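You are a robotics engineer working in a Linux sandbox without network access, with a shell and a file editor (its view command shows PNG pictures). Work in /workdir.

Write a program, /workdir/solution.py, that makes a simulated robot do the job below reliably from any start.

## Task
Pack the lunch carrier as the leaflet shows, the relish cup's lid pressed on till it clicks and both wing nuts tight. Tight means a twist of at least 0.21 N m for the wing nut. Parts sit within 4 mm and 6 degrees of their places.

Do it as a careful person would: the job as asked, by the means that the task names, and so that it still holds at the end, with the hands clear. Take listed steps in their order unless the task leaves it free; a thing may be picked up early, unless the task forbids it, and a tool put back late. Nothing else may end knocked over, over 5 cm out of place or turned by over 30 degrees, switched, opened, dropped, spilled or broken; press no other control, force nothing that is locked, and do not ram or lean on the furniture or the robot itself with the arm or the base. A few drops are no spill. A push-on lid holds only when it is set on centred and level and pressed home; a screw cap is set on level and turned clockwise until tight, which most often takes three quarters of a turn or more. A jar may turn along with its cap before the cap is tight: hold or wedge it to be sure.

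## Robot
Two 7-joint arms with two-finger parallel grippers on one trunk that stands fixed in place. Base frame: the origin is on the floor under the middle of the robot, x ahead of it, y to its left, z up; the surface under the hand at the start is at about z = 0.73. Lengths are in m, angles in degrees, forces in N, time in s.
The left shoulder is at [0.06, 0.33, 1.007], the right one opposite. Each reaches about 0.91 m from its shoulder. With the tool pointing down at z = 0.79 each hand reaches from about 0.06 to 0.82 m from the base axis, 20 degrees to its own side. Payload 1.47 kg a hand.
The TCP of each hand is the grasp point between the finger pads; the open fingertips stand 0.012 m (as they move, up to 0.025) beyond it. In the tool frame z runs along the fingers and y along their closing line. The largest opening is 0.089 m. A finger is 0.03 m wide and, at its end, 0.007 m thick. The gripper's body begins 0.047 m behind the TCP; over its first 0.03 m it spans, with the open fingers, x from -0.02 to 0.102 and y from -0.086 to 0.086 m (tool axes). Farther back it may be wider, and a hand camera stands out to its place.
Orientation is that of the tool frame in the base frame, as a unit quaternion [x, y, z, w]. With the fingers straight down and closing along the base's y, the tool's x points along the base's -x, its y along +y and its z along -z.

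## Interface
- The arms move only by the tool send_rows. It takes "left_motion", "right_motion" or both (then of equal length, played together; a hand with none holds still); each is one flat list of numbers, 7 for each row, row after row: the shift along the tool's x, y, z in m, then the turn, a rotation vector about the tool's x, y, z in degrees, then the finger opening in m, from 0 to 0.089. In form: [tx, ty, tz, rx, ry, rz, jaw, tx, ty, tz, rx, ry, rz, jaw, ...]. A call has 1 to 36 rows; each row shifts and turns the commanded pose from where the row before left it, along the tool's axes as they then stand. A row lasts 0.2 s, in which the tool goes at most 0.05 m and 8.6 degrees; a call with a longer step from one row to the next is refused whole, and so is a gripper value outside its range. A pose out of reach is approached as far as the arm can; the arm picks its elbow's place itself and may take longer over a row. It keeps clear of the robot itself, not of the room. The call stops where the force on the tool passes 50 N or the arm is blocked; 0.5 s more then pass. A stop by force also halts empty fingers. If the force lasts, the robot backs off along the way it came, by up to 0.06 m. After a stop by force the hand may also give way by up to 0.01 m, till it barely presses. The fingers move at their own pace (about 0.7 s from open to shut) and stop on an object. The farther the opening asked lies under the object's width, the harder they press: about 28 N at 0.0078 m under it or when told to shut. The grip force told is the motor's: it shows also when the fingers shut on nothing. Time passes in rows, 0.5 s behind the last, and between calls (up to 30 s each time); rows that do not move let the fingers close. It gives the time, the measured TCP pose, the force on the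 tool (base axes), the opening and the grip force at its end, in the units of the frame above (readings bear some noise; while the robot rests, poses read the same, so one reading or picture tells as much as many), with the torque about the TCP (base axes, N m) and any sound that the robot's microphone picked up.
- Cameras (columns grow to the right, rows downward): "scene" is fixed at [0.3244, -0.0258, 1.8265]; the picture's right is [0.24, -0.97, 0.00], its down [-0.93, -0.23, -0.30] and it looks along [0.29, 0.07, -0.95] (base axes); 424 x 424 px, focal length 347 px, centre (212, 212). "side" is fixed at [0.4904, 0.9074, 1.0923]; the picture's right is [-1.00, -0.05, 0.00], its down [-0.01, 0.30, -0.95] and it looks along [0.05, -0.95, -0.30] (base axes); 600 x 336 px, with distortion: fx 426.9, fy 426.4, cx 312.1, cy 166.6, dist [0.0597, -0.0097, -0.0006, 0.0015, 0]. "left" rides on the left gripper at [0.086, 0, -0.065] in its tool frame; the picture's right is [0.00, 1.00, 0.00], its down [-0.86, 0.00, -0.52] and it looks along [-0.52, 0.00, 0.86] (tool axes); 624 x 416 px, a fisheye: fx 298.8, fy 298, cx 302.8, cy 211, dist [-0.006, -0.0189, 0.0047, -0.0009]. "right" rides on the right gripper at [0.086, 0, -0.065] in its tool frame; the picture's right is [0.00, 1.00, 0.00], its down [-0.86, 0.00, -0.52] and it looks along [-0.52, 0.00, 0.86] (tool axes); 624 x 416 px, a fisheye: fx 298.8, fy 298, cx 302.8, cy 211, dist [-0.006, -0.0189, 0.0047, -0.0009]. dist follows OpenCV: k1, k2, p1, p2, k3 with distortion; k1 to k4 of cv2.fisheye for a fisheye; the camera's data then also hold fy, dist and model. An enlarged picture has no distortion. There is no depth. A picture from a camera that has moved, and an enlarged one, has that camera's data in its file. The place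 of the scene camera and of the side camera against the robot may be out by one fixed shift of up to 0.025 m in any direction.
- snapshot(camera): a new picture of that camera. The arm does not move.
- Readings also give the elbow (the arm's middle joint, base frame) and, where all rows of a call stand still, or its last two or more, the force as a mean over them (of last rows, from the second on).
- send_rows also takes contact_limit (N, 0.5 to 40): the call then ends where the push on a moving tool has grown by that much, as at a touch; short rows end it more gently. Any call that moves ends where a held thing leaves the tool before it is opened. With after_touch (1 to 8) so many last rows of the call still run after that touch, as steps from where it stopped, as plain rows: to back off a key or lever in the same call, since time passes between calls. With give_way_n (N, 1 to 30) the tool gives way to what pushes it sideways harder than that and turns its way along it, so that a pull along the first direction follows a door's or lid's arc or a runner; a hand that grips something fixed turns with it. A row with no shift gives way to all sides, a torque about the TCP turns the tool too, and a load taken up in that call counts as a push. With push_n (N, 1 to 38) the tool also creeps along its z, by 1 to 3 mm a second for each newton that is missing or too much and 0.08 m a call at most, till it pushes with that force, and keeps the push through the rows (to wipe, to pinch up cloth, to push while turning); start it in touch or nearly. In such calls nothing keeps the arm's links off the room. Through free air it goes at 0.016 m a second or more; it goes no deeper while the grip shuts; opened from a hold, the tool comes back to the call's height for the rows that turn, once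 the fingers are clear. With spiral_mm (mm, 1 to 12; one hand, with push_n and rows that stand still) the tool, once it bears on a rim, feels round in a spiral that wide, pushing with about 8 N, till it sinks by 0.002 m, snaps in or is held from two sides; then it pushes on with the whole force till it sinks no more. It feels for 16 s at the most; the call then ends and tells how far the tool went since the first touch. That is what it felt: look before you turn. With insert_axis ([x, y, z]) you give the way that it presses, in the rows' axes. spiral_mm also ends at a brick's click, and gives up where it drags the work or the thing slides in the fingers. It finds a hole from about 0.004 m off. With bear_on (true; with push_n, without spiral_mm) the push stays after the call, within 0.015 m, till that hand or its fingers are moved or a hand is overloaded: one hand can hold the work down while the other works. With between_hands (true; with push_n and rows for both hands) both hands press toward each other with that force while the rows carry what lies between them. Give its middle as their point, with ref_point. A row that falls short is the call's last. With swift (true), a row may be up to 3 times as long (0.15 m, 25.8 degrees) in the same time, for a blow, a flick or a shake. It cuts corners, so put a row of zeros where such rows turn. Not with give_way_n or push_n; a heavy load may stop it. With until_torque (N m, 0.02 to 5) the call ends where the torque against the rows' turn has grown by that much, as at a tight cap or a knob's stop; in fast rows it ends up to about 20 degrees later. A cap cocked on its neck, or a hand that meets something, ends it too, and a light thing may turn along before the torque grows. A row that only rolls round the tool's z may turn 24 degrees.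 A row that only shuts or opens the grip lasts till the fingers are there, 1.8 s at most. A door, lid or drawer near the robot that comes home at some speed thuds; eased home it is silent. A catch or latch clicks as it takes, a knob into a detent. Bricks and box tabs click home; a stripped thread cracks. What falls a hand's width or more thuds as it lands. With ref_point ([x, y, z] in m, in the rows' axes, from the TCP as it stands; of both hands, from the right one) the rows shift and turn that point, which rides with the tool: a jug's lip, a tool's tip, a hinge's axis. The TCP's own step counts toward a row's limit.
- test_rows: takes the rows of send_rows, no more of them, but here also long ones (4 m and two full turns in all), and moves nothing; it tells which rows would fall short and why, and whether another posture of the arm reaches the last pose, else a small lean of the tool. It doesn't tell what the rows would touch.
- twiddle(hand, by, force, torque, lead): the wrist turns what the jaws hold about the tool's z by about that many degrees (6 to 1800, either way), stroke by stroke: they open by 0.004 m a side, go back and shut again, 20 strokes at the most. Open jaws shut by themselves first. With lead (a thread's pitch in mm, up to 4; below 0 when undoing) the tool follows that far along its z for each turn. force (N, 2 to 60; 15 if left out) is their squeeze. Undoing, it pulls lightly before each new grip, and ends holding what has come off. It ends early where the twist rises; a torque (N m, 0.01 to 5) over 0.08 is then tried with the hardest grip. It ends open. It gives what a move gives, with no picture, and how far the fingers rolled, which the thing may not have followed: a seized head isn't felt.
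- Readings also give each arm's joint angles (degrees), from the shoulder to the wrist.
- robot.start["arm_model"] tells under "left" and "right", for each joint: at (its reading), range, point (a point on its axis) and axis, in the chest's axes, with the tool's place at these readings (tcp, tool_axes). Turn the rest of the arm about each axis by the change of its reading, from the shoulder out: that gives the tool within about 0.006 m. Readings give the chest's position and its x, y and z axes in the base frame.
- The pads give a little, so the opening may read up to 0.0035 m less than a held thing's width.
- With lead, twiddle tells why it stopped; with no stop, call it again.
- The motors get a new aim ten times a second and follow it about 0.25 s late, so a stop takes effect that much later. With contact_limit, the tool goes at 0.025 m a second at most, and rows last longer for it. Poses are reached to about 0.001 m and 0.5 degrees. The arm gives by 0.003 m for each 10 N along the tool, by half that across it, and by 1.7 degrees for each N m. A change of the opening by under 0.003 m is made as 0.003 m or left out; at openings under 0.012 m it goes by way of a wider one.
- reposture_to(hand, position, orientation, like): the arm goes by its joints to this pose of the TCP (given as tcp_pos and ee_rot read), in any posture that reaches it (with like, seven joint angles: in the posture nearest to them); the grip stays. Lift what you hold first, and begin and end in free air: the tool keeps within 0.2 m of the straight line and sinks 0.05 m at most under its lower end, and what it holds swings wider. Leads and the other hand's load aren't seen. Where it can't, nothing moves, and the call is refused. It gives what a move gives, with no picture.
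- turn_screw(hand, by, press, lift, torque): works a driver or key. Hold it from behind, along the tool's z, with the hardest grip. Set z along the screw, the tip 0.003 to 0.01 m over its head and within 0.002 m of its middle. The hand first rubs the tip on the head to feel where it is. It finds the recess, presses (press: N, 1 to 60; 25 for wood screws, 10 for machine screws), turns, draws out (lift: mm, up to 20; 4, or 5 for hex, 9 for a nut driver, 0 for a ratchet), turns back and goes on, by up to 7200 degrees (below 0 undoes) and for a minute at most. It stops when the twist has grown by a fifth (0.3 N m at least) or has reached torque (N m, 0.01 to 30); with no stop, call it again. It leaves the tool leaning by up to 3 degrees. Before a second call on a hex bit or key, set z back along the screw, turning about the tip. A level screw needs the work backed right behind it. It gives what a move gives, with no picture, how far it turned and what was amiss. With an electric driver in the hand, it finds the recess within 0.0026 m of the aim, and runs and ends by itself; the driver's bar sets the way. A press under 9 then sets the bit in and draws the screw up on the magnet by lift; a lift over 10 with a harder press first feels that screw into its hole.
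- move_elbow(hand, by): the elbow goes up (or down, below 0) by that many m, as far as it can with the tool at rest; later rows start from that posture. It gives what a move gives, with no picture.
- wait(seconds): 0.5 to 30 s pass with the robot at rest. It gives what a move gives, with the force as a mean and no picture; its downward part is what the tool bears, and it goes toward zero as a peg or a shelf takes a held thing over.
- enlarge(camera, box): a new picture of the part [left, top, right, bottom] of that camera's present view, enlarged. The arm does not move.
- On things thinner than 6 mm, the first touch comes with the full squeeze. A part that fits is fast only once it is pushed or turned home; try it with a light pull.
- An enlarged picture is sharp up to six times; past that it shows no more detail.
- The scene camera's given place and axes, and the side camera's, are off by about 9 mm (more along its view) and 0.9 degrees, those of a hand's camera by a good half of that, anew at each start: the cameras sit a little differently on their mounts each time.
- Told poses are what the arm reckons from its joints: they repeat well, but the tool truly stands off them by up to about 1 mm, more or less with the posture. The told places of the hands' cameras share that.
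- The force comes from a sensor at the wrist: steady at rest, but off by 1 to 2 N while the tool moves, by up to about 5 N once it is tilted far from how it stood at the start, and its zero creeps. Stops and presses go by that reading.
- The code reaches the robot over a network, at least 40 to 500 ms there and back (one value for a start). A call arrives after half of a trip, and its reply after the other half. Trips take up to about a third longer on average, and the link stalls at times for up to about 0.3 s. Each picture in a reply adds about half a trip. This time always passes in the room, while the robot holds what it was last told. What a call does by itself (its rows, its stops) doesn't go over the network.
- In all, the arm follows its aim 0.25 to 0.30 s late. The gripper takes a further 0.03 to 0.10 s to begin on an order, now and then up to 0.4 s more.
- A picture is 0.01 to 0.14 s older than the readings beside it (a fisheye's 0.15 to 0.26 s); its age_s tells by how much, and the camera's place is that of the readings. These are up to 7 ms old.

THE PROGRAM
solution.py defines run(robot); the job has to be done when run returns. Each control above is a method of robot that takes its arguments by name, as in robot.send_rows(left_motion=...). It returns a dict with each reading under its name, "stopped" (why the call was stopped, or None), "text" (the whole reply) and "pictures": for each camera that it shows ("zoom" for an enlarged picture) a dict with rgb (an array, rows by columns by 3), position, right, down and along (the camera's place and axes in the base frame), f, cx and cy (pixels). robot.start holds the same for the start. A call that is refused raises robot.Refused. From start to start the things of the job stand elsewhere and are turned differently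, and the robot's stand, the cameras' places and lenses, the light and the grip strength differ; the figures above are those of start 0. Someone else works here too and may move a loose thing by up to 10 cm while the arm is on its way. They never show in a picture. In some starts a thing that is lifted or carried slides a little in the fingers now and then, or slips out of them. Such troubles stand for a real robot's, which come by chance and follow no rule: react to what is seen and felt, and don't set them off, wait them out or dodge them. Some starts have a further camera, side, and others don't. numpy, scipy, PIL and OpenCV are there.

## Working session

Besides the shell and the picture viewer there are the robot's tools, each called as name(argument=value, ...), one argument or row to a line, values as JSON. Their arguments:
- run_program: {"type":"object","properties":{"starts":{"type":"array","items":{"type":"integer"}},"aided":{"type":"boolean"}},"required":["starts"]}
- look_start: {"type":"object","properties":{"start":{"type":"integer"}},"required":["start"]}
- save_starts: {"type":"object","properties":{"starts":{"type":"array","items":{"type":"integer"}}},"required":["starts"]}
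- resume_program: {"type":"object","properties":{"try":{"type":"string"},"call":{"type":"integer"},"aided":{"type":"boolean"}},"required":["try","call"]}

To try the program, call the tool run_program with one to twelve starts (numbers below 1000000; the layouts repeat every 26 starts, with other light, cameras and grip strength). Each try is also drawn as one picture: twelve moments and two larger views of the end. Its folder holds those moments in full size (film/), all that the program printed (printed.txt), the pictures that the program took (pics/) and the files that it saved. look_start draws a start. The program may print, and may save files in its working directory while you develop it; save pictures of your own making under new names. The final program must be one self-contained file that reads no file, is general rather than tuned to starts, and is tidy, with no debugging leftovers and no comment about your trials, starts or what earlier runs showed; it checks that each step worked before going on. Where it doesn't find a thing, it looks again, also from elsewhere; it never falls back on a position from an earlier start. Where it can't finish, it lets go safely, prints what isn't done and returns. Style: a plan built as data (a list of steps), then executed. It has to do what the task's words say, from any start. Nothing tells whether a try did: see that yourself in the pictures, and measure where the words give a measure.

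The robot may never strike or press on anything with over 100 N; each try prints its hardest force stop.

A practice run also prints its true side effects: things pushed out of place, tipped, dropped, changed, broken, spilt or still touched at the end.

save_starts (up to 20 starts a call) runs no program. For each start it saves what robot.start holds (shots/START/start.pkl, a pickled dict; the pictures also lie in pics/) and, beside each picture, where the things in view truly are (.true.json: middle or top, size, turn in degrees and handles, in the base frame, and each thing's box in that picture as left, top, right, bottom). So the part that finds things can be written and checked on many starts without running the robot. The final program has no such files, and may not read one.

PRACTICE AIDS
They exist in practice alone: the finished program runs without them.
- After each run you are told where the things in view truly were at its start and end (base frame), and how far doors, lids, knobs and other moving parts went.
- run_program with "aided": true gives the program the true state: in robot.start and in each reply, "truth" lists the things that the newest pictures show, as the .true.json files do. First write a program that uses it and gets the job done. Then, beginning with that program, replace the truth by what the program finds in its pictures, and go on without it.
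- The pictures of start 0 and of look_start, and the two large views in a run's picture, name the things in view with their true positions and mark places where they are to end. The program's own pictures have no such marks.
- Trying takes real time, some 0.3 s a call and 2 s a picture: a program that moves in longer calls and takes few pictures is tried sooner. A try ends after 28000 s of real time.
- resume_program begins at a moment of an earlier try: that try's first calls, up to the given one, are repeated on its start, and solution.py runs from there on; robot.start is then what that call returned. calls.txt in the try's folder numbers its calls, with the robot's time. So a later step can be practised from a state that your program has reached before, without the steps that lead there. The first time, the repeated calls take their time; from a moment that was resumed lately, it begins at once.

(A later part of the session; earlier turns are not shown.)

```bash
cd /workdir && cat src/10_geometry* src/20_gripper* src/25_parts*
```

```text
import contextlib
import functools
import itertools
import re
from dataclasses import dataclass

import cv2
import numpy as np
from scipy.spatial.transform import Rotation

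MM = 0.001
X, Y, Z = np.eye(3)


# ---------------------------------------------------------------- geometry

def unit(v):
    return np.asarray(v, float) / (np.linalg.norm(v, axis=-1, keepdims=True) + 1e-12)


def rot(axis, degrees):
    return Rotation.from_rotvec(unit(axis) * degrees, degrees=True).as_matrix()


def pose(place=(0, 0, 0), axes=np.eye(3)):
    T = np.eye(4)
    T[:3, :3], T[:3, 3] = axes, place
    return T


def turn(axis, degrees):
    return pose(axes=rot(axis, degrees))


def inv(T):
    return pose(-T[:3, :3].T @ T[:3, 3], T[:3, :3].T)


def carry(T, points):
    return np.asarray(points, float) @ T[:3, :3].T + T[:3, 3]


def shifted(T, by):
    return pose(by) @ T


def twist(v):
    return pose(v[:3], Rotation.from_rotvec(v[3:]).as_matrix())


def untwist(T):
    return np.r_[T[:3, 3], Rotation.from_matrix(T[:3, :3]).as_rotvec()]


def gap(A, B):
    """Distance (m) and angle (degrees) between two poses."""
    v = untwist(inv(A) @ B)
    return np.linalg.norm(v[:3]), np.degrees(np.linalg.norm(v[3:]))


def angle_between(a, b):
    return np.degrees(np.arccos(np.clip(unit(a) @ unit(b), -1, 1)))


def wrap(degrees, period=360):
    return (degrees + period / 2) % period - period / 2


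def yaw_of(T):
    return np.degrees(np.arctan2(T[1, 0], T[0, 0]))


def tilt_of(T):
    return np.degrees(np.arccos(np.clip(T[2, 2], -1, 1)))


def level(place, yaw):
    return pose(place, rot(Z, yaw))


def levelled(T):
    return level(T[:3, 3], yaw_of(T))


def flat(v):
    return np.array([v[0], v[1], 0.0])


def blend(A, B, share):
    v = untwist(inv(A) @ B)
    return A @ twist(v * share)


def leeway(shift, rise, tilt, yaw):
    """How far a fit may leave its guess, in mm and degrees of the thing's own axes."""
    return np.r_[np.array([shift, shift, rise]) * MM, np.radians([tilt, tilt, yaw])] + 1e-7


def grid(*axes):
    return np.stack(np.meshgrid(*axes, indexing="ij"), -1).reshape(-1, len(axes))


def span(half, step):
    n = int(round(half / step))
    return np.arange(-n, n + 1) * step


class Convex:
    """A convex solid: the points with normals @ point <= offsets."""

    def __init__(self, normals, offsets):
        self.normals, self.offsets = normals, offsets

    def blocks(self, eye, points):
        rays = points - eye
        rates = rays @ self.normals.T + 1e-12
        cuts = (self.offsets - self.normals @ eye) / rates
        enter, leave = np.where(rates < 0, cuts, 0).max(1), np.where(rates > 0, cuts, 1).min(1)
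        return (np.minimum(leave, 1) - np.maximum(enter, 0)) * np.linalg.norm(rays, axis=1) > 0.4 * MM


class Box(Convex):
    """A solid box, given by its ranges in mm."""

    def __init__(self, x, y, z):
        self.low, self.high = np.sort(np.array([x, y, z], float) * MM, axis=1).T
        super().__init__(np.vstack([np.eye(3), -np.eye(3)]), np.r_[self.high, -self.low])

    def distance(self, points):
        out = np.maximum(self.low - points, points - self.high)
        return np.linalg.norm(np.maximum(out, 0), axis=1) + np.minimum(out.max(1), 0)

    def skin(self, step=6 * MM):
        points = grid(*[np.linspace(a, b, int((b - a) / step) + 2) for a, b in zip(self.low, self.high)])
        return points[self.distance(points) > -1e-6]


class Plate(Convex):
    """A convex polygon in the xz plane, with a thickness to both sides; given in mm."""

    def __init__(self, corners, half):
        self.corners = np.array([(x, y, z) for y in (-half, half) for x, z in corners]) * MM
        ring = self.corners[:len(corners)]
        normals = unit(np.cross(np.roll(ring, -1, 0) - ring, Y))
        normals *= np.sign(((ring - ring.mean(0)) * normals).sum(1))[:, None]
        super().__init__(np.vstack([normals, Y, -Y]), np.r_[(normals * ring).sum(1), half * MM, half * MM])

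    def skin(self):
        return self.corners


class Drum:
    """A solid upright cylinder, given in mm."""

    def __init__(self, radius, z, x=0):
        self.radius, self.z, self.centre = radius * MM, np.array(z) * MM, np.array([x * MM, 0])

    def blocks(self, eye, points):
        rays = points - eye + 1e-12
        start = eye[:2] - self.centre
        a, b = (rays[:, :2] ** 2).sum(1), rays[:, :2] @ start
        root = np.sqrt(np.maximum(b * b - a * (start @ start - self.radius ** 2), 0))
        ends = np.sort((self.z[:, None] - eye[2]) / rays[:, 2], axis=0)
        enter, leave = np.maximum((-b - root) / a, ends[0]), np.minimum((-b + root) / a, ends[1])
        return (np.minimum(leave, 1) - np.maximum(enter, 0)) * np.linalg.norm(rays, axis=1) > 0.4 * MM

    def skin(self, step=6 * MM):
        a = np.linspace(0, 2 * np.pi, int(2 * np.pi * self.radius / step) + 4, endpoint=False)
        ring = self.centre + self.radius * np.c_[np.cos(a), np.sin(a)]
        heights = np.linspace(*self.z, int(np.ptp(self.z) / step) + 2)
        return np.vstack([np.c_[ring, np.full(len(a), z)] for z in heights])


class Bowl(Drum):
    """A drum that can be seen into from above, within the inner radius and down to its floor."""

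    def __init__(self, radius, z, inner, floor):
        super().__init__(radius, z)
        self.inner, self.floor = inner * MM, floor * MM

    def blocks(self, eye, points):
        mouth = eye + (points - eye) * (self.z[1] - eye[2]) / (points[:, 2:] - eye[2] + 1e-12)
        within = np.maximum(np.hypot(*mouth[:, :2].T), np.hypot(*points[:, :2].T)) < self.inner
        return super().blocks(eye, points) & ~(within & (points[:, 2] > self.floor))


def hidden(solids, eye, points):
    out = np.zeros(len(points), bool)
    for solid in solids:
        out |= solid.blocks(eye, points)
    return out


# Outlines are arrays with a row for each point: its place, then its tangent. They are given in mm.

def arc(centre, radius, n, start=0, end=360):
    a = np.radians(start + (np.arange(n) + 0.5) * (end - start) / n)
    out = np.c_[np.cos(a), np.sin(a), 0 * a]
    return np.c_[(centre + radius * out) * MM, np.cross(Z, out)]


def line(a, b, n):
    a, b = np.array(a, float), np.array(b, float)
    return np.c_[(a + (np.arange(n)[:, None] + 0.5) / n * (b - a)) * MM, np.tile(unit(b - a), (n, 1))]


def flanks(eye, x, radius, z, n):
    """The two side lines of an upright cylinder, as seen from eye."""
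    to = eye[:2] / MM - (x, 0)
    far = np.linalg.norm(to)
    if far < 1.5 * radius:
        return np.zeros((0, 6))
    angles = np.arctan2(to[1], to[0]) + np.array([-1, 1]) * np.arccos(radius / far)
    feet = [(x + radius * np.cos(a), radius * np.sin(a)) for a in angles]
    return np.vstack([line((*foot, z[0]), (*foot, z[1]), n) for foot in feet])


def near_arc(eye, radius, z, n):
    """The part of a circle round the z axis that faces the eye."""
    far = np.hypot(*eye[:2]) / MM
    if far < 1.15 * radius:
        return np.zeros((0, 6))
    middle, half = np.degrees(np.arctan2(eye[1], eye[0])), np.degrees(np.arccos(radius / far))
    return arc((0, 0, z), radius, n, middle - half, middle + half)


def placed(T, outline):
    return np.c_[carry(T, outline[:, :3]), outline[:, 3:] @ T[:3, :3].T]


# ---------------------------------------------------------------- the gripper

WIDE_OPEN = 0.089
CAMERA_MOUNT = pose((0.0864, 0, -0.0644), rot(Y, -31.15) @ rot(Z, 90))


def fingertip(opening):
    """How far the fingertips stand beyond the TCP; the linkage draws them back as it opens."""
    return np.sqrt(0.055 ** 2 - (opening / 2 - 0.0089) ** 2) - 0.0305


def finger_solids(opening, margin=0.0):
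    inner, tip, m = opening / 2 / MM, fingertip(opening) / MM, margin
    return [Box((-wide - m, wide + m), (side * (inner + near - m), side * (inner + far + m)), (back, tip - short + m))
            for side in (-1, 1)
            for wide, near, far, back, short in ((15.8, 0, 7, tip - 40, 0), (8, 0, 14, tip - 40, 10),
                                                 (17, 0, 23, -50, 37), (12, 0, 44, -85, 52))]


BODY_SOLIDS = [Box((-24, 24), (-53, 53), (-75, -46)), Box((-31, 31), (-53, 53), (-115, -75)),
               Box((-42, 42), (-53, 53), (-200, -115)), Box((-59, -30), (-20, 20), (-125, -76))]
CAMERA_SOLIDS = [Box((70, 112), (-20, 20), (-100, -52)), Box((30, 80), (-12, 12), (-135, -80))]


def finger_outline(opening):
    """The edges of the fingers that the hand's own camera sees against the background."""
    tip, parts = fingertip(opening) / MM - 0.2, []
    for side in (-1, 1):
        def at(x, out, back):
            return x, side * (opening / 2 / MM + out), tip - back

        parts += [line(at(-14.6, 0.05, 3), at(-14.6, 0.05, 33), 16), line(at(15.8, 3, 1), at(15.8, 5.2, 1), 4),
                  line(at(15.8, 7.06, 3), at(15.8, 7.06, 10), 6), line(at(-11, 0.05, 0), at(11, 0.05, 0), 10),
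                  line(at(7.6, 14.1, 16), at(7.6, 14.1, 35), 12), line(at(7.6, 11.5, 9.87), at(7.6, 13.5, 9.87), 4)]
    return np.vstack(parts)


# ---------------------------------------------------------------- the parts (own axes: z up from the foot, in mm)

SIDES = (-1, 1)
ROD_X, ROD_TOP = 74, 200


class Shape:
    """What a part looks like. plan is a flat outline by which it is searched for, period its symmetry in degrees
    (0 if it is round), patch some points of its own colour, grain (mm) the size of its details, and lying the
    poses in which it can rest on a level top other than upright."""

    period, colour, solids, grain, lying = 180, None, [], 2.0, []
    marks = np.zeros((1, 3))

    @property
    def leeway(self):
        return leeway(4, 4, 3, 4 if self.period else 0)

    def edges(self, eye):
        return self.plan

    def outline(self, eye):
        edges = self.edges(eye)
        return edges[~hidden(self.solids, eye, edges[:, :3])]

    def skin(self):
        return np.vstack([solid.skin() for solid in self.solids])


class Rod(Shape):
    """The threaded end of a rod, with its axes at the tip."""

    name, period, grain, leeway = "rod", 0, 0.3, leeway(1, 1, 0, 0)
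    profile = [(2, 0), (2.45, -1)] + [ring for k in range(1, 7) for ring in ((3.02, -k - 0.5), (2.55, -k - 1))]

    def edges(self, eye):
        front = np.degrees(np.arctan2(eye[1], eye[0]))
        if angle_between(eye, Z) < 60:
            return np.vstack([arc((0, 0, 0), 2, 20), arc((0, 0, -1.8), 3.03, 12, front + 100, front + 260),
                              flanks(eye, 0, 3.03, (-13, -3), 7), flanks(eye, 0, 3, (-40, -17), 4),
                              near_arc(eye, 3, -13.8, 6)])
        across = rot(Z, front) @ Y
        teeth = [line(s * r * across + z * Z, s * r2 * across + z2 * Z, 5 if z == 0 else 1)
                 for s in SIDES for (r, z), (r2, z2) in zip(self.profile, self.profile[1:])]
        top = front if eye[2] < 0 else front + 180
        return np.vstack(teeth + [arc((0, 0, 0), 2, 14, top - 70, top + 70)]
                         + [arc((0, 0, z), r, 3, front - 60, front + 60) for r, z in self.profile[2::2]])


class Frame(Shape):
    name, leeway = "frame", leeway(4, 1, 0, 4)
    plan = np.vstack([arc((0, 0, 3), 60, 20, a, a + 140) for a in (20, 200)]
                     + [line((s * 62, t * 13, 3), (s * 85, t * 13, 3), 6) for s in SIDES for t in SIDES]
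                     + [line((s * 86, -11, 3), (s * 86, 11, 3), 6) for s in SIDES])
    solids = ([Drum(59.5, (0, 2.5)), Box((-85.5, 85.5), (-12.5, 12.5), (0, 2.5))]
              + [Drum(2.7, (0, ROD_TOP), s * ROD_X) for s in SIDES])

    def edges(self, eye):
        return np.vstack([self.plan] + [flanks(eye, s * ROD_X, 3, (15, ROD_TOP - 2), 10) for s in SIDES])


class Pan(Shape):
    marks = grid([-ROD_X, ROD_X], [0], [28]) * MM
    plan = np.vstack([arc((0, 0, 41), 56.1, 44), arc((0, 0, 41), 52.1, 44)]
                     + [arc((s * ROD_X, 0, 34), 4.12, 12) for s in SIDES]
                     + [arc((s * ROD_X, 0, 34), 10.97, 16, 90 * (1 - s) - 115, 90 * (1 - s) + 115) for s in SIDES]
                     + [line((s * 58, t * 8.9, 34), (s * 66, t * 8.9, 34), 3) for s in SIDES for t in SIDES])
    patch = np.vstack([arc((s * ROD_X, 0, 34), 7.5, 12) for s in SIDES])[:, :3]
    solids = ([Bowl(55.6, (4, 40.7), 52, 6), Drum(51, (0, 4))] + [Drum(10.7, (28, 33.8), s * ROD_X) for s in SIDES]
              + [Box((s * 55, s * 70), (-8.7, 8.7), (28, 33.8)) for s in SIDES])

    def __init__(self, name, colour):
        self.name, self.colour = name, colour

    def edges(self, eye):
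        return np.vstack([self.plan, flanks(eye, 0, 55.7, (8, 26), 4), near_arc(eye, 55.7, 4.4, 12)])


class Cup(Shape):
    name, period, colour = "relish cup", 0, (150, 50, 80)
    plan = np.vstack([arc((0, 0, 24), 22.95, 32), arc((0, 0, 24), 20.4, 32)])
    patch = arc((0, 0, 20), 9, 16)[:, :3]
    solids = [Drum(22.8, (1, 23.8))]

    def edges(self, eye):
        return np.vstack([self.plan, flanks(eye, 0, 23, (4, 22), 6), near_arc(eye, 23, 2, 16)])


class CupLid(Shape):
    name, period, colour = "relish cup lid", 0, (210, 95, 30)
    plan = arc((0, 0, 11.1), 26.45, 48)
    patch = arc((0, 0, 12), 14, 16)[:, :3]
    solids = [Drum(26.2, (0, 10.9))]

    def edges(self, eye):
        return np.vstack([self.plan, flanks(eye, 0, 26.5, (1, 10), 4), near_arc(eye, 26.5, 0, 20)])


class PanLid(Shape):
    name, period, colour = "pan lid", 0, (200, 190, 170)
    plan = arc((0, 0, 7.9), 55.9, 64)
    patch = arc((0, 0, 8), 38, 24)[:, :3]
    solids = [Drum(55.5, (4, 7.7)), Drum(51, (0, 4)), Drum(10.5, (8, 24)), Drum(12.2, (24, 26.8))]

    def edges(self, eye):
        return np.vstack([self.plan, arc((0, 0, 27), 12.4, 24), flanks(eye, 0, 10.7, (10, 22), 4),
                          near_arc(eye, 10.7, 8.7, 12)])


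class Handle(Shape):
    name, colour = "handle", (140, 75, 55)
    lying = [turn(X, droop) @ pose((0, 33 * MM, 12 * MM), rot(X, 90)) for droop in (0, 9, 18, -12)]
    marks = grid([-ROD_X, ROD_X], [0], [31]) * MM
    plan = np.vstack([line((-84, s * 12, 35), (84, s * 12, 35), 28) for s in SIDES]
                     + [line((s * 85.9, -11, 35), (s * 85.9, 11, 35), 8) for s in SIDES]
                     + [arc((s * ROD_X, 0, 35), 4, 16) for s in SIDES])
    patch = line((-16, 0, 73), (16, 0, 73), 12)[:, :3]
    solids = ([Box((-85.7, 85.7), (-11.8, 11.8), (31, 34.8)), Box((-20.5, 20.5), (-5.5, 5.5), (66.5, 77.5)),
               Box((-32, 32), (-2.5, 2.5), (69, 75))]
              + [Box((s * 81, s * 85.7), (-11.8, 11.8), (0, 31)) for s in SIDES]
              + [Drum(2.6, (35, 70), s * 30) for s in SIDES])

    def edges(self, eye):
        to = eye / MM - (0, 0, 72)
        angles = np.arctan2(to[2], to[1]) + np.array(SIDES) * np.arccos(min(1, 7.4 / np.hypot(*to[1:])))
        wood = [line((-12, y, 72 + z), (12, y, 72 + z), 8) for y, z in 7.4 * np.c_[np.cos(angles), np.sin(angles)]]
        for s in SIDES:
            middle = np.degrees(np.arctan2(to[1], -to[2])) + 180 * (s * to[0] > 21)
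            end = pose((s * 21.4 * MM, 0, 72 * MM), rot(Y, 90))
            wood.append(placed(end, arc(0, 6.3, 14, middle - 65, middle + 65)))
        face = np.sign(to[1]) * 11.9
        side = [line((-79, face, 31), (79, face, 31), 20)] + [line((s * x, face, 2), (s * x, face, 29), 6)
                                                              for s in SIDES for x in (81.9, 85.9)]
        posts = [flanks(eye, s * 30, 2.9, (42, 62), 4) for s in SIDES]
        return np.vstack([self.plan] + wood + posts + (side if abs(unit(to)[1]) > 0.6 else []))


class Nut(Shape):
    colour, grain, leeway = (145, 105, 35), 0.9, leeway(4, 4, 5, 10)
    lying = [pose((0, 9.5 * MM, 7 * MM), rot(X, 90) @ rot(Z, roll)) for roll in (-17, 0, 17)]
    wing = [(4.6, 0.3), (11, 0.3), (16, 7.1), (16, 16.3), (14.3, 18.7), (10.8, 18.7), (8.3, 17.1), (4.6, 7.6)]
    patch = grid([-13, -11, -9, 9, 11, 13], [0], [7, 10, 13]) * MM

    def __init__(self, name):
        self.name = name
        self.solids = [Drum(6.85, (0.1, 8.9))] + [Plate([(s * x * 0.99, z) for x, z in self.wing], 1.75) for s in SIDES]
        self.fixed = np.vstack(
            [arc((0, 0, z), 7, 8, a, a + 130) for z in (0, 9) for a in (25, 205)]
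            + [line((s * a[0], y, a[1]), (s * b[0], y, b[1]), n) for s in SIDES for y in (-1.88, 1.88)
               for a, b, n in zip(self.wing, self.wing[1:], (2, 5, 6, 1, 2, 1, 6))]
            + [line((s * 6.75, y, 1), (s * 6.75, y, 8), 3) for s in SIDES for y in (-1.95, 1.95)])

    def edges(self, eye):
        return np.vstack([self.fixed, flanks(eye, 0, 7, (0.5, 8.5), 4)] + [arc((0, 0, z), 3.27, 12) for z in (0, 9)])


ROD, FRAME, CUP, CUP_LID, PAN_LID, HANDLE = Rod(), Frame(), Cup(), CupLid(), PanLid(), Handle()
NUTS = [Nut("first wing nut"), Nut("second wing nut")]
BLUE, YELLOW = Pan("blue pan", (40, 60, 140)), Pan("yellow pan", (215, 165, 35))
GREEN, RED = Pan("green pan", (60, 120, 70)), Pan("red pan", (160, 40, 35))
PANS = [BLUE, YELLOW, GREEN, RED]
```

```bash
cd /workdir && cat src/30_vision.py src/35_finding.py
```

```text
# ---------------------------------------------------------------- pictures and model fitting

def sample(image, pixels):
    flat_pixels = np.clip(pixels.reshape(-1, 2), -9, 9999).astype(np.float32)
    count = len(flat_pixels)
    rows = np.resize(flat_pixels, (count // 1024 + 1, 1024, 2))
    values = cv2.remap(image, rows, None, cv2.INTER_LINEAR, borderMode=cv2.BORDER_REPLICATE)
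    return values.reshape(-1, *image.shape[2:])[:count].reshape(*pixels.shape[:-1], *image.shape[2:])


def edge_field(image, blur):
    """Edge directions as doubled angles, of length near 1 on clear edges and near 0 elsewhere."""
    image = cv2.GaussianBlur(image, (0, 0), max(0.5, blur / 2))
    gx, gy = (cv2.Sobel(image, cv2.CV_32F, *d, scale=1 / 8) for d in ((1, 0), (0, 1)))
    xx, yy, xy = (cv2.GaussianBlur(v.sum(2), (0, 0), blur) for v in (gx * gx, gy * gy, gx * gy))
    return np.dstack([xx - yy, 2 * xy]) / (xx + yy + 9 / max(1, blur) ** 1.5)[..., None]


def doubled(n):
    return np.stack([n[..., 0] ** 2 - n[..., 1] ** 2, 2 * n[..., 0] * n[..., 1]], -1)


def peaks(scores, count, apart):
    """The (row, column) of the highest few peaks of a map."""
    scores, found = scores.copy(), []
    for _ in range(count):
        row, column = np.unravel_index(scores.argmax(), scores.shape)
        found.append((row, column))
        cv2.circle(scores, (int(column), int(row)), apart, -9, -1)
    return found


class View:
    """A hand camera's picture, with the poses of the tool and the camera when it was taken."""

    def __init__(self, picture, mount, opening):
        axes = Rotation.from_matrix(np.c_[picture["right"], picture["down"], picture["along"]]).as_matrix()
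        self.tool = pose(picture["position"], axes) @ inv(CAMERA_MOUNT)
        self.camera = self.tool @ mount
        self.opening = opening
        self.rgb = picture["rgb"]
        self.focal = np.array([picture["f"], picture.get("fy", picture["f"])])
        self.centre = np.array([picture["cx"], picture["cy"]]) - 0.5
        self.lens = picture["dist"] if picture.get("model") == "fisheye" else None
        self.size = np.array(self.rgb.shape[1::-1])
        self.image = cv2.GaussianBlur(16 * np.sqrt(self.rgb.astype(np.float32) + 4), (0, 0), 0.8)
        self.fields, self.screens = {}, []

    @property
    def eye(self):
        return self.camera[:3, 3]

    def project(self, points):
        p = carry(inv(self.camera), points)
        if self.lens is None:
            return self.centre + self.focal * p[..., :2] / np.maximum(p[..., 2:], 1e-4)
        r = np.linalg.norm(p[..., :2], axis=-1, keepdims=True) + 1e-12
        a = np.arctan2(r, p[..., 2:])
        bent = a * np.polyval([*self.lens[::-1], 1], np.minimum(a, 1.5) ** 2)
        return self.centre + self.focal * p[..., :2] / r * bent

    def scale(self, point):
        """Pixels for each metre at a point."""
        return self.focal[0] / np.linalg.norm(point - self.eye)

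    def inside(self, pixels, border=3):
        return ((pixels > border) & (pixels < self.size - border)).all(-1)

    def behind_hand(self, points):
        back = inv(self.tool)
        solids = finger_solids(self.opening, 0.5) + BODY_SOLIDS[:2]
        return hidden(solids, carry(back, self.eye), carry(back, points))

    def clear(self, points, own=None):
        """Which points are in the picture, and behind neither the hand nor a screen (shape, pose) other than own."""
        keep = self.inside(self.project(points)) & ~self.behind_hand(points)
        for shape, at in self.screens:
            if shape is not own:
                keep &= ~hidden(shape.solids, carry(inv(at), self.eye), carry(inv(at), points))
        return keep

    def normals(self, outline):
        pixels = self.project(outline[..., :3])
        along = unit(self.project(outline[..., :3] + 1e-4 * outline[..., 3:]) - pixels)
        return pixels, along[..., ::-1] * (1, -1)

    def colour(self, points):
        """The middle colour of those points that are in sight, or None."""
        points = points[self.clear(points)]
        return np.median(sample(self.rgb, self.project(points)), axis=0) if len(points) > 2 else None

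    def field(self, blur):
        blur = round(2 * max(blur, 0.5)) / 2
        if blur not in self.fields:
            self.fields[blur] = edge_field(self.image, blur)
        return self.fields[blur]

    def agreement(self, outline, blur):
        """For each outline point, how well the picture has an edge along it (1 at best, 0 by chance)."""
        pixels, n = self.normals(outline)
        return (sample(self.field(blur), pixels) * doubled(n)).sum(-1) * self.inside(pixels)

    def edges(self, outline, reach):
        """The clearest near edge across each outline point: its pixel, the normal, and whether there is one."""
        pixels, n = self.normals(outline)
        steps = span(reach + 1, 0.5)
        across = pixels[:, None] + steps[:, None] * n[:, None]
        profile = sum(sample(self.image, across + k * n[:, None, ::-1] * (1, -1)) for k in (-1.5, 0, 1.5)) / 3
        slope = np.linalg.norm(profile[:, 2:] - profile[:, :-2], axis=2)
        before, here, after, steps = slope[:, :-2], slope[:, 1:-1], slope[:, 2:], steps[2:-2]
        merit = np.where((here >= before) & (here > after) & (here > 2), np.sqrt(here), 0)
        merit = merit * np.exp(-(steps / reach) ** 2)
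        best = np.arange(len(outline)), merit.argmax(1)
        bend = np.minimum(before[best] - 2 * here[best] + after[best], -1e-6)
        offset = steps[best[1]] + np.clip(0.25 * (before[best] - after[best]) / bend, -0.5, 0.5)
        return pixels + offset[:, None] * n, n, (merit[best] > 0) & self.inside(pixels)


def solve(misses, x, sigma, soft):
    """Robust Gauss-Newton: makes misses(x) (pixels) small, while x stays within about sigma of zero."""
    for _ in range(5):
        r = misses(x)
        slopes = np.column_stack([(misses(x + 1e-6 * e) - r) / 1e-6 for e in np.eye(len(x))])
        weighted = slopes.T / (1 + (r / soft) ** 2)
        x = x - np.linalg.solve(weighted @ slopes + np.diag(sigma ** -2.0), weighted @ r + x * sigma ** -2.0)
    return x


def seen_outline(shape, T, view):
    outline = shape.outline(carry(inv(T), view.eye))
    return outline[view.clear(carry(T, outline[:, :3]), shape)]


def match(shape, T, views):
    """How well the views show the shape at T: near 1 if they do, near 0 if not."""
    parts = [v.agreement(placed(T, seen_outline(shape, T, v)), 1) for v in views]
    values = np.concatenate(parts)
    return values.sum() / max(len(values), 30)


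def refine(shape, guess, views, sigma, reaches=(2.0, 1.2, 0.7, 0.4)):
    """Draws a pose onto the edges in the views; reaches are the search widths in mm, round by round."""
    x = np.zeros(6)
    for reach in reaches:
        T, marks = guess @ twist(x), []
        for view in views:
            outline = seen_outline(shape, T, view)
            if len(outline) > 5:
                width = max(2.0, reach * MM * view.scale(carry(T, outline[:, :3].mean(0))))
                pixels, n, found = view.edges(placed(T, outline), width)
                marks.append((view, outline[found, :3], pixels[found], n[found]))
        if not marks:
            break

        def misses(v):
            at = guess @ twist(v)
            return np.concatenate([((w.project(carry(at, p)) - q) * n).sum(1) for w, p, q, n in marks])

        x = solve(misses, x, sigma, max(0.7, width / 4))
    return guess @ twist(x)


def search(shape, poses, shifts, view, blur, keep=4, points=100):
    """Tries each pose at each shift and gives the best few that differ; blur (mm) is how loosely they must fit."""
    found = []
    for T in poses:
        middle = shifted(T, shifts.mean(0))
        outline = shape.outline(carry(inv(middle), view.eye))
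        if np.ptp(shifts, axis=0).max() < 0.05:
            outline = seen_outline(shape, middle, view)
        if len(outline) < 8:
            continue
        outline = placed(T, outline[np.linspace(0, len(outline) - 1, min(points, len(outline))).astype(int)])
        width = blur * MM * view.scale(outline[:, :3].mean(0) + shifts.mean(0))
        scores = view.agreement(outline + np.c_[shifts, 0 * shifts][:, None], width).mean(1)
        for _ in range(keep):
            i = scores.argmax()
            found.append((scores[i], shifted(T, shifts[i])))
            scores[np.linalg.norm(shifts - shifts[i], axis=1) < 4 * blur * MM] = -1
    best = []
    for _, T in sorted(found, key=lambda f: -f[0]):
        if all(gap(T, B)[0] > 3 * blur * MM or gap(T, B)[1] > 25 for B in best):
            best.append(T)
        if len(best) == keep:
            break
    return best


def find_mount(views):
    """The camera's true place on the hand, from the fingers in its pictures; and how well they fit."""
    outlines = [placed(view.tool, finger_outline(view.opening)) for view in views]
    mount, offset = CAMERA_MOUNT, np.zeros(3)
    for half, step in ((24 * MM, 3 * MM), (3 * MM, 0.75 * MM)):
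        shifts = offset + grid(*[span(half, step)] * 3)
        scores = 0
        for view, outline in zip(views, outlines):
            view.camera = view.tool @ CAMERA_MOUNT
            moves = np.c_[shifts @ view.tool[:3, :3].T, 0 * shifts][:, None]
            scores = scores + view.agreement(outline - moves, 0.5 * step * view.scale(view.tool[:3, 3])).mean(1)
        offset = shifts[np.argmax(scores)]
    x, rough = np.zeros(6), shifted(CAMERA_MOUNT, offset)

    def misses(v):
        for view in views:
            view.camera = view.tool @ rough @ twist(v)
        return np.concatenate([((view.project(outline[:, :3]) - q) * n).sum(1) * found
                               for view, outline, (q, n, found) in zip(views, outlines, marks)])

    for reach in (8, 5, 3, 2):
        for view in views:
            view.camera = view.tool @ rough @ twist(x)
        marks = [view.edges(outline, reach) for view, outline in zip(views, outlines)]
        x = solve(misses, x, leeway(10, 10, 0.6, 0.6), max(0.7, reach / 4))
    found = np.concatenate([m[2] for m in marks])
    return rough @ twist(x), np.mean(found & (np.abs(misses(x)) < 0.8))


# ---------------------------------------------------------------- finding parts

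TABLE_Z, BOARD_Z = 0.730, 0.738
CELL = 1.5 * MM
UPRIGHT = np.eye(4)


def overhead(view, z):
    """The table's width round the camera as a map on the plane at height z: its points and their pixels."""
    xs, ys = np.arange(0.36, 0.96, CELL), view.eye[1] + span(0.45, CELL)
    points = np.dstack([*np.meshgrid(xs, ys), np.full((len(ys), len(xs)), z)])
    return points, view.project(points)


def tint(rgb):
    logs = np.log(np.asarray(rgb, float) + 12)
    return logs - logs.mean(-1, keepdims=True)


def right_colour(shape, T, view):
    seen = None if shape.colour is None else view.colour(carry(T, shape.patch))
    if seen is None:
        return shape.colour is None
    rivals = PANS if shape in PANS else [shape]
    off = {rival: np.linalg.norm(tint(seen) - tint(rival.colour)) for rival in rivals}
    return off[shape] < 0.6 and off[shape] == min(off.values())


def turned(shape, rest, step):
    """A way to rest, in each of the directions that look different."""
    period = (shape.period or step) if rest is UPRIGHT else 360
    return [turn(Z, yaw) @ rest for yaw in np.arange(0, period, step)]


def best_fit(shape, guesses, view, reaches):
    """The best of the guesses once each is drawn onto the picture, the earlier one if in doubt: (match, pose)."""
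    best = 0, None
    while guesses:
        before = best
        for T in guesses:
            T = refine(shape, T, [view], shape.leeway, reaches)
            if (score := match(shape, T, [view])) > best[0] + 0.015:
                best = score, T
        guesses = [] if best is before else [best[1]]
    return best


def spot(shape, view, z, rests=(UPRIGHT,)):
    """Searches a whole picture for a part at about the height z, in one of some like ways to rest: (match, pose)."""
    rest = rests[0]
    plan = shape.plan if rest is UPRIGHT else shape.outline(carry(inv(rest), Z))
    heights = carry(rest, plan[:, :3])[:, 2]
    layers, maps = np.round(heights / 0.012), {}
    for layer in np.unique(layers):
        points, pixels = overhead(view, z + heights[layers == layer].mean())
        maps[layer] = edge_field(sample(view.image, pixels), 1.5) * view.inside(pixels)[..., None]
    half, scores = int(0.1 / CELL), -1
    for T in turned(shape, rest, 5):
        total = 0
        for layer, edges in maps.items():
            outline = placed(T, plan[layers == layer])
            column, row = np.round(outline[:, :2] / CELL).astype(int).T + half
            stencil = np.zeros((2 * half + 1, 2 * half + 1, 2), np.float32)
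            np.add.at(stencil, (row, column), -doubled(outline[:, 3:5]) / len(plan))
            total += sum(cv2.filter2D(edges[..., k], -1, stencil[..., k], borderType=cv2.BORDER_CONSTANT) for k in (0, 1))
        scores = np.maximum(scores, total)
    shifts = grid(span(3 * MM, 1.5 * MM), span(3 * MM, 1.5 * MM), [0])
    guesses = [T for at in peaks(scores, 6, 16) for rest in rests for T in
               search(shape, [shifted(T, (*points[at][:2], z)) for T in turned(shape, rest, 4)], shifts, view, 1.5, keep=1)]
    return best_fit(shape, [T for T in guesses if right_colour(shape, T, view)], view, (4, 3, 2, 1.5, 1))


def brass_blobs(view):
    """Places on the table where something small is yellower than its surroundings, the likeliest first."""
    points, pixels = overhead(view, BOARD_Z + 7 * MM)
    yellow = tint(sample(cv2.GaussianBlur(view.rgb, (0, 0), 0.8), pixels)) @ (0.3, 0.7, -1.0)
    levels = np.clip(80 * yellow + 80, 0, 255).astype(np.uint8)
    ground = cv2.morphologyEx(cv2.medianBlur(levels, 5), cv2.MORPH_OPEN,
                              cv2.getStructuringElement(cv2.MORPH_ELLIPSE, (21, 21)))
    scores = cv2.GaussianBlur((levels.astype(np.float32) - ground) * view.inside(pixels, 8), (0, 0), 4)
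    blobs = [points[at] for at in peaks(scores, 30, 16) if scores[at] > 5]
    return [p for p in blobs if 0.41 < p[0] < 0.87 and view.clear(p + 0.004 * grid(span(1, 1), span(1, 1), [0])).all()]


def nut_near(nut, point, view, reach):
    """Fits a nut, upright or on its side, within reach (mm) of a point: (match, pose)."""
    shifts = grid(span(reach * MM, 1 * MM), span(reach * MM, 1 * MM), [0])
    foot = (*point[:2], BOARD_Z)
    guesses = [T for rest in [UPRIGHT] + nut.lying for T in
               search(nut, [shifted(T, foot) for T in turned(nut, rest, 10)], shifts, view, 1.0, keep=2, points=60)]
    return best_fit(nut, guesses, view, (2, 1.5, 1, 0.7, 0.4))


def lying_near(shape, guess, view):
    """Fits a part that lies on its side about as guessed, however it droops: (match, pose)."""
    middle = carry(guess, shape.skin.mean(0))
    shifts = grid(span(9, 1.5), span(9, 1.5), (-8, -4, 0)) * MM
    poses = [level((*middle[:2], BOARD_Z), yaw_of(guess) + off) @ rest for off in span(3, 3) for rest in shape.lying]
    return best_fit(shape, [guess] + search(shape, poses, shifts, view, 1.0, keep=6), view, (4, 3, 2, 1.2, 0.7, 0.4))


def near_fit(shape, guess, view, reach, any_yaw=False):
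    """Fits a part that is within reach (mm, and as many degrees) of a guess: (match, pose)."""
    step = min(reach / 4, shape.grain)
    angles = [0] if not shape.period else span(90, 5) if any_yaw else span(reach, reach / 3)
    turns = [pose(guess[:3, 3], rot(Z, a) @ guess[:3, :3]) for a in angles]
    shifts = grid(span(reach, step), span(reach, step), [0]) * MM
    guesses = search(shape, turns, shifts, view, step / 2)
    return best_fit(shape, [guess] + guesses, view, shape.grain * np.array([1.5, 1, 0.6, 0.35, 0.2]))


def hold_fit(shape, guess, view):
    """Fits a part in the fingers, where it may have slid or swung between the pads: (match, pose)."""
    pinch = view.tool @ pose((fingertip(view.opening) - 5 * MM) * Z)
    swung = [pinch @ turn(Y, a) @ turn(X, b) @ inv(pinch) @ guess for a, b in grid(span(18, 3), span(4, 4))]
    slides = grid(span(8, 1), [0], span(8, 1)) * shape.grain * MM @ view.tool[:3, :3].T
    guesses = search(shape, swung, slides, view, shape.grain / 2, points=60)
    return best_fit(shape, [guess] + guesses, view, shape.grain * np.array([2, 1.5, 1, 0.6, 0.35, 0.2]))


def rod_near(tip, view, reach):
    """Fits a rod's tip that is seen within reach (mm) of a guess, without trying to tell its distance."""
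    across = unit(np.cross(Z, view.eye - tip[:3, 3]))
    plane = np.array([across, np.cross(across, unit(view.eye - tip[:3, 3]))])
    guesses = search(ROD, [tip], grid(span(reach, 0.15), span(reach, 0.15)) @ plane * MM, view, 0.15, points=90)
    return best_fit(ROD, guesses, view, (0.3, 0.18, 0.1, 0.06))


def frame_from(guess, sightings):
    """The frame's pose that fits lines of sight (side, eye, a point on it) to its rod tips; and the worst miss."""
    def at(x):
        return level(guess[:3, 3] + x[:3], yaw_of(guess) + np.degrees(x[3]))

    def misses(x):
        return np.concatenate([np.cross(rod_tip(at(x), side)[:3, 3] - eye, unit(point - eye))
                               for side, eye, point in sightings]) / (0.2 * MM)

    x = solve(misses, np.zeros(4), np.array([0.02, 0.02, 0.7 * MM, 0.2]), soft=10)
    return at(x), np.abs(misses(x)).max() * 0.2 * MM


def rod_tip(frame, side):
    return frame @ pose((side * ROD_X * MM, 0, ROD_TOP * MM))
```

```bash
cd /workdir && cat src/40_hand.py src/45_grips.py src/60_plan.py
```

```text
# ---------------------------------------------------------------- the arms

DOWN = turn(Y, 180)
UPPER_ARM, FOREARM, WRIST_BACK, WRIST_OFFSET = 0.298, 0.351, 0.247, 0.076
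LONGEST, ROLL_RANGE = 0.638, 150
HAND_SKIN = np.vstack([solid.skin(0.03) for solid in BODY_SOLIDS + CAMERA_SOLIDS])


class Trouble(Exception):
    """Something did not go as it should."""


class OutOfReach(Trouble):
    """No grip takes a part from where it is to where it should go."""


class Hand:
    """One arm with its gripper and camera. Poses are those of the TCP, as that camera's data reckon them."""

    def __init__(self, robot, side):
        self.robot, self.side, self.state = robot, side, robot.start
        model = robot.start["arm_model"][side]
        self.shoulder = np.add(robot.start["chest position"], model["point"][0])
        self.wrist_sense = np.sign(np.dot(model["axis"][6], model["tool_axes"][2]))
        self.outward = np.sign(self.shoulder[1])
        self.bias, self.mount, self.jaw = np.eye(4), CAMERA_MOUNT, WIDE_OPEN
        self.aim, self.rested = self.told, False
        self.load, self.hold, self.grip = None, None, None
        self.heard = []
        self.blank = View(robot.start["pictures"][side], CAMERA_MOUNT, WIDE_OPEN)

    def order(self, control, **arguments):
        self.state = control(**arguments)
        self.heard += re.findall("heard: (.*)", self.state["text"])

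    def read(self, name):
        return np.array(self.state[f"{self.side}_{name}"])

    @property
    def told(self):
        return pose(self.read("tcp_pos"), Rotation.from_quat(self.read("ee_rot")).as_matrix())

    @property
    def pose(self):
        return self.bias @ self.told

    @property
    def grips_something(self):
        return self.read("opening") > 1.2 * MM and self.read("grasp_force") > 2

    # What the arm can reach, reckoned with its elbow up.

    def arm(self, place, along):
        """For a TCP and a tool axis: the distance from shoulder to wrist, the forearm's direction, the elbow."""
        flange = place - WRIST_BACK * along - self.shoulder
        forearm = unit(flange)
        for _ in range(3):
            wrist = flange - WRIST_OFFSET * unit(forearm - along * (forearm @ along))
            length, across = np.linalg.norm(wrist), np.cross(Z, wrist)
            bend = np.degrees(np.arccos(min(1, (length ** 2 + FOREARM ** 2 - UPPER_ARM ** 2) / (2 * length * FOREARM))))
            forearm = rot(across, bend + 12.7) @ unit(wrist)
        return length, forearm, self.shoulder + wrist - FOREARM * rot(across, -12.7) @ forearm

    def roll(self, T):
        """The angle of the wrist's last joint at a pose."""
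        forearm = self.arm(T[:3, 3], T[:3, 2])[1]
        return np.degrees(np.arctan2(-forearm @ T[:3, 1], forearm @ T[:3, 0]))

    def posed(self, place, along, roll):
        forearm = self.arm(place, along)[1]
        x = rot(along, roll) @ unit(forearm - along * (forearm @ along))
        return pose(place, np.c_[x, np.cross(along, x), along])

    def strain(self, T):
        """0 for an easy pose, growing toward the arm's limits, and infinite beyond them."""
        along = T[:3, 2]
        length, forearm, _ = self.arm(T[:3, 3], along)
        bend, roll = angle_between(forearm, along), abs(self.roll(T))
        swivel = angle_between(np.cross(forearm, along), np.cross(forearm, -Z))
        ahead = (T[:3, 3] - WRIST_BACK * along)[0]
        if not (0.3 < length < LONGEST and 25 < bend < 135 and roll < ROLL_RANGE and swivel < 140 and ahead > 0.26):
            return np.inf
        return (max(0, length - 0.6) / 0.04 + max(0, 50 - bend) / 20 + max(0, swivel - 90) / 30
                + max(0, 0.36 - ahead) / 0.08 + 0.5 * (roll / ROLL_RANGE) ** 4)

    def bones(self, T):
        """Points along the arm, from the elbow to the gripper's body."""
        elbow, flange = self.arm(T[:3, 3], T[:3, 2])[2], T[:3, 3] - WRIST_BACK * T[:3, 2]
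        return np.vstack([np.linspace(elbow, flange, 8), np.linspace(flange, T[:3, 3] - 0.1 * T[:3, 2], 4)])

    def drawn_in(self, T):
        """The pose, drawn toward the shoulder as far as it takes to reach it."""
        while self.arm(T[:3, 3], T[:3, 2])[0] > LONGEST - 0.004:
            T = shifted(T, 0.003 * unit(flat(self.shoulder - T[:3, 3])))
        return T

    def raised(self, T, ceiling):
        """A pose over T at which the hand and its load are above the ceiling."""
        points = np.vstack([HAND_SKIN, grid([-0.016, 0.016], [-0.05, 0.05], [0.025])]
                           + ([carry(self.hold, self.load.skin)] if self.load else []))
        return self.drawn_in(shifted(T, max(0, ceiling - carry(T, points)[:, 2].min()) * Z))

    # Moving.

    def send(self, poses, **options):
        """Plays one row for each pose; False if the robot stopped on the way."""
        rows, self.rested = [], False
        for T in poses:
            T = inv(self.bias) @ T
            step, self.aim = untwist(inv(self.aim) @ T), T
            rows.append([*step[:3], *np.degrees(step[3:]), self.jaw])
        for first in range(0, len(rows), 36):
            motion = {f"{self.side}_motion": np.ravel(rows[first:first + 36]).tolist()}
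            self.order(self.robot.send_rows, **motion, **options)
            if self.state["stopped"]:
                self.aim = self.told
                return False
        return True

    def way(self, goals, stride):
        """Poses from the present aim through the goals, easing in and out, with the wrist kept off its stop."""
        poses, A = [], self.bias @ self.aim
        joint = self.wrist_sense * self.read("joint angles")[6]
        roll = joint + wrap(self.roll(A) - joint)
        for B in goals:
            distance, angle = gap(A, B)
            end = self.roll(B) if angle > 20 else roll + wrap(self.roll(B) - roll)
            for count in itertools.count(1 + int(max(distance / stride, angle / 6, abs(end - roll) / 6))):
                shares = np.linspace(0, 1, count + 1)[1:]
                shares -= 0.1 * np.sin(2 * np.pi * shares) * (count > 3)
                leg = [self.posed(A[:3, 3] + s * (B[:3, 3] - A[:3, 3]), unit(A[:3, 2] + s * (B[:3, 2] - A[:3, 2])),
                                  roll + s * (end - roll)) for s in shares]
                if all(np.less(gap(P, Q), (0.048, 8.4)).all() for P, Q in zip([A] + leg, leg)):
                    break
            poses, A, roll = poses + leg, B, end
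        return poses

    def go(self, *goals, stride=0.028):
        if not self.send(self.way(goals, stride)):
            raise Trouble(f"the {self.side} arm was stopped: {self.state['stopped']}")
        if gap(self.told, self.aim)[0] > 0.008:
            self.rest()
            if gap(self.told, self.aim)[0] > 0.005:
                self.aim = self.told

    def feel(self, goal, limit, stride=2 * MM):
        """Goes to a pose unless the hand or its load touches something first; True if it got there."""
        return self.send(self.way([goal], stride), contact_limit=limit)

    def line_up(self, goal, tolerance):
        """Comes down to a pose, making up for the friction in the joints; gives the pose that it had to ask for."""
        asked, marks = goal, carry(self.hold, self.load.marks) if self.load else np.zeros((1, 3))
        for _ in range(5):
            self.go(shifted(asked, 6 * MM * Z), asked, stride=4 * MM)
            self.rest()
            if np.linalg.norm((carry(goal, marks) - carry(self.pose, marks))[:, :2], axis=1).max() < tolerance:
                break
            asked = asked @ blend(np.eye(4), inv(self.pose) @ goal, 0.7)
        return asked

    def bear_on(self, surface, force, until=lambda: False):
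        """Comes down on what is at about that pose and presses it with a force, pushing it to neither side."""
        self.rest()
        zero = self.read("force")
        if self.feel(shifted(surface, -0.006 * Z), 3, stride=1 * MM):
            raise Trouble(f"the {self.side} hand finds nothing to press on")
        for _ in range(30):
            felt = self.read("force") - zero
            if felt[2] > force or until():
                return
            if self.pose[2, 3] < surface[2, 3] - 0.008:
                break
            self.send([shifted(self.bias @ self.aim, np.r_[0.5 * felt[:2], -2] * MM)])
        raise Trouble(f"what the {self.side} hand presses on gives way")

    def roll_by(self, degrees, step, **options):
        """Turns the fingers about their own axis, clockwise if they point down."""
        start = self.bias @ self.aim
        angles = np.linspace(0, degrees, 1 + int(np.ceil(abs(degrees) / step)))[1:]
        return self.send([start @ turn(Z, a) for a in angles], **options)

    def set_jaw(self, opening):
        self.jaw = float(np.clip(opening, 0, WIDE_OPEN))
        self.send([self.bias @ self.aim])

    def lift_elbow(self):
        low = self.arm(self.pose[:3, 3], self.pose[:3, 2])[2][2] - self.read("elbow")[2]
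        if low > 0.025:
            self.order(self.robot.move_elbow, hand=self.side, by=float(low))
            self.rested = False

    def rest(self):
        for _ in range(6):
            if self.rested:
                break
            before = self.told
            self.order(self.robot.wait, seconds=0.5)
            self.rested = np.less(gap(before, self.told), (0.3 * MM, 0.15)).all()

    # Looking.

    def view(self, picture):
        view = View(picture, self.mount, float(self.read("opening")))
        self.bias = view.tool @ inv(self.told)
        view.screens = [(self.load, view.tool @ self.hold)] if self.load else []
        return view

    def wide(self):
        self.rest()
        return self.view(self.robot.snapshot(camera=self.side)["pictures"][self.side])

    def zoom(self, box):
        self.rest()
        return self.view(self.robot.enlarge(camera=self.side, box=[int(v) for v in box])["pictures"]["zoom"])

    def lens(self, T):
        """What the camera would take in with the tool at T."""
        lens = self.blank
        lens.tool, lens.camera, lens.opening = T, T @ self.mount, float(self.read("opening"))
        lens.screens = [(self.load, T @ self.hold)] if self.load else []
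        return lens

    def sees(self, T, points, screens):
        lens = self.lens(T)
        lens.screens += screens
        return lens.clear(points) & lens.inside(lens.project(points), 40)

    def look(self, points, margin=0.006):
        """An enlarged picture of the points and what is round them."""
        self.rest()
        lens = self.lens(self.pose)
        seen = carry(inv(lens.camera), points)
        slopes = np.clip(seen[:, :2] / np.maximum(seen[:, 2:], 0.01), (-1.4, -0.85), (1.4, 0.85))
        half = max(0.17, np.ptp(slopes, axis=0).max() / 2 + margin / max(0.05, seen[:, 2].mean()))
        square = (slopes.min(0) + slopes.max(0)) / 2 + half * grid(SIDES, SIDES)
        corners = np.sort(lens.project(carry(lens.camera, np.c_[square, np.ones(4)])), axis=0)
        return self.zoom([*np.clip(corners[1], 0, lens.size - 40), *np.clip(corners[2], 40, lens.size)])


# ---------------------------------------------------------------- ways to hold the parts

@dataclass(eq=False)
class Grip:
    """The tool's pose in a part's axes, the openings to come with and to hold by, and how unwelcome it is.
    In a grounded grip the fingers go on down till they touch what the part lies on."""

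    at: np.ndarray
    opening: float
    shut: float
    cost: float
    grounded: bool


def tool_at(tip, yaw, lean=0, roll=0):
    """Fingers down at tip (mm), closing along y turned by yaw. A lean above 0 tips them so that the camera rises;
    a roll lifts one finger."""
    return level(np.array(tip) * MM, yaw) @ DOWN @ turn(Y, lean) @ turn(X, roll)


def grip(tool, width, spare, squeeze, cost=0.0, depth=0.0, grounded=False):
    """A grip with the fingertips depth beyond the pose tool, on something of that width (all in mm)."""
    at = tool @ pose((0, 0, depth * MM - fingertip(width * MM)))
    return Grip(at, (width + 2 * spare) * MM, max(0, width - squeeze) * MM, cost, grounded)


def wall_grips(at):
    return [grip(tool_at(rot(Z, side + off) @ (54, 0, 29), side + off + flip, lean), 4, 9, 10, abs(off) / 30 + abs(lean) / 20)
            for side, off, flip, lean in grid((90, 270), (0, -15, 15, -30, 30), (-90, 90), (0, -8, 8))]


def round_grips(height, width, spare, squeeze):
    return lambda at: [grip(tool_at((0, 0, height + 0.27 * abs(lean)), yaw, lean), width, spare, squeeze, abs(lean) / 20)
                       for yaw, lean in grid(range(0, 360, 20), (0, -8, 8, -16, 16))]


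def wood_grips(at):
    return [grip(tool_at((0, 0, 72), yaw, lean, roll), 14.8, 10, 10, (abs(lean) + abs(roll)) / 20, depth=20)
            for yaw, lean, roll in grid((0, 180), (0, -10, 10, -20, 20), (0, -10, 10, -20, 20))]


def hoop_grips(at):
    """Grips across the hoop of a handle that lies on its side."""
    tools = [tool_at((0, 0, 56), yaw, lean) for yaw, lean in grid((90, 270), span(90, 7.5))]
    slants = [angle_between(carry(at, T[:3, 2]) - at[:3, 3], -Z) for T in tools]
    return [grip(T, 66, 9, 10, slant / 30, depth=3, grounded=True) for T, slant in zip(tools, slants) if slant < 26]


def face_grips(at):
    """Grips on the flat of an upright nut's wings."""
    return [grip(tool_at((0, 0, 10.5), yaw), 3.8, 6, 4) for yaw in (0, 180)]


def fingertip_presses(height):
    return lambda at: [grip(tool_at((0, 0, height), yaw), 0, 0, 0) for yaw in range(0, 360, 20)]


def leaning_presses():
    """Tool poses in which the shut fingers lean in from the side and touch the pan lid beside its knob."""
    tips = np.vstack([solid.skin() for solid in finger_solids(0) if solid.high[2] > 0.01])
    poses = [turn(Z, around) @ pose(0.04 * X) @ turn(Z, aside) @ turn(Y, lean) @ grip(tool_at(0 * Z, spin), 0, 0, 0).at
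             for around, aside, lean, spin in grid(range(0, 360, 15), span(50, 25), (55, 68), (0, 90, 180, 270))]
    return [shifted(T, (8 * MM - carry(T, tips)[:, 2].min()) * Z) for T in poses]


def wing_grips(at):
    """Grips across a nut's wing tips, however it lies, with the fingertips just clear of what it lies on."""
    up, grips = at[2, :3], []
    floor = (NUTS[0].skin @ up).min() + 1 * MM
    corners = np.vstack([grid((-15.8, 15.8), (-23, 23), [0]), grid((-15.8, 15.8), (-28, 28), [-0.9])]) * MM
    wing_ends = [grid([16 * side], (-1.9, 1.9), (10, 14)) * MM for side in SIDES]
    for yaw, lean, roll, aside in grid((90, 270), span(112.5, 7.5), span(18, 6), (-8, 0, 8)):
        tool = tool_at((0, 0, 12), yaw, lean, roll) @ pose((aside * MM, 0, 0))
        steep = -tool[:3, 2] @ up
        if steep > 0.86:
            depth = min(7 * MM, ((carry(tool, corners) @ up).min() - floor) / steep)
            bite = (depth - max(carry(inv(tool), end)[:, 2].min() for end in wing_ends)) / MM
            if bite > 0.5:
                cost = max(0, 4 - bite) + (roll / 18) ** 2 + 6 * (1 - steep) + abs(aside) / 80
                grips.append(grip(tool, 32, 5, 8, cost, depth / MM, grounded=True))
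    return grips


def end_grips(at):
    """Grips on a lying nut from its foot to its wing tops."""
    middle, yaw = carry(at, 9.4 * MM * Z) / MM, np.degrees(np.arctan2(at[1, 2], at[0, 2])) + 90
    floor = carry(at, NUTS[0].skin)[:, 2].min() / MM + 1
    return [grip(inv(at) @ tool_at((*middle[:2], floor + 0.28 * abs(lean)), yaw + flip, lean), 18.7, 6, 8,
                 abs(lean) / 10, grounded=True) for flip, lean in grid((0, 180), span(24, 6))]


# ---------------------------------------------------------------- the plan

@dataclass(eq=False)
class Step:
    """action(job, part, *details) has worked once the part is in the job's list that outcome names."""

    text: str
    action: object
    part: Shape
    outcome: str = "packed"
    details: tuple = ()

    def done(self, job):
        return self.part in getattr(job, self.outcome)


PLAN = [
    Step("look over the table and find the frame", Job.take_stock, FRAME, "found"),
    Step("thread the blue pan on the rods", Job.thread_on, BLUE, details=(wall_grips, 6)),
    Step("thread the yellow pan on the rods", Job.thread_on, YELLOW, details=(wall_grips, 44)),
    Step("thread the green pan on the rods", Job.thread_on, GREEN, details=(wall_grips, 82)),
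    Step("thread the red pan on the rods", Job.thread_on, RED, details=(wall_grips, 120)),
    Step("set the relish cup in the red pan", Job.set_on, CUP, details=(round_grips(8, 46, 4, 3), RED, 8)),
    Step("set the lid on the relish cup", Job.set_on, CUP_LID, details=(round_grips(2, 53, 4, 3), CUP, 16)),
    Step("press the relish cup's lid home", Job.press_home, CUP_LID, "fastened"),
    Step("set the pan lid on the red pan", Job.set_on, PAN_LID, details=(round_grips(11, 24.8, 8, 10), RED, 36.5)),
    Step("thread the handle on the rods", Job.thread_on, HANDLE, details=(wood_grips, 154)),
    Step("set the first wing nut on a rod", Job.start_nut, NUTS[0]),
    Step("spin the first wing nut down", Job.run_down, NUTS[0], "snug"),
    Step("set the second wing nut on the other rod", Job.start_nut, NUTS[1]),
    Step("spin the second wing nut down", Job.run_down, NUTS[1], "snug"),
    Step("tighten the first wing nut", Job.tighten, NUTS[0], "fastened"),
    Step("tighten the second wing nut", Job.tighten, NUTS[1], "fastened"),
    Step("make sure that the first wing nut is still tight", Job.tighten, NUTS[0], "checked"),
]

ATTEMPTS = 8


def run(robot):
    """Carries out the first step that is not done, again and again. After a trouble that is the look round,
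    unless the part is still in the hand and gets one more try from there."""
    job, failures = Job(robot), []
    while step := next((step for step in PLAN if not step.done(job)), None):
        try:
            step.action(job, step.part, *step.details)
        except (Trouble, robot.Refused) as trouble:
            print(f"Could not {step.text}: {trouble}.")
            failures.append(step)
            if failures.count(step) % 2 == 0 or not job.holder(step.part):
                job.found.clear()
            if failures.count(step) == ATTEMPTS:
                break
    for _ in range(ATTEMPTS):
        try:
            job.retire()
            break
        except (Trouble, robot.Refused) as trouble:
            print(f"Could not take the hands away: {trouble}.")
    undone = [step.text for step in PLAN[1:] if not step.done(job)]
    print(f"Not done: {'; '.join(undone)}." if undone else "The carrier is packed and both wing nuts are tight.")
```

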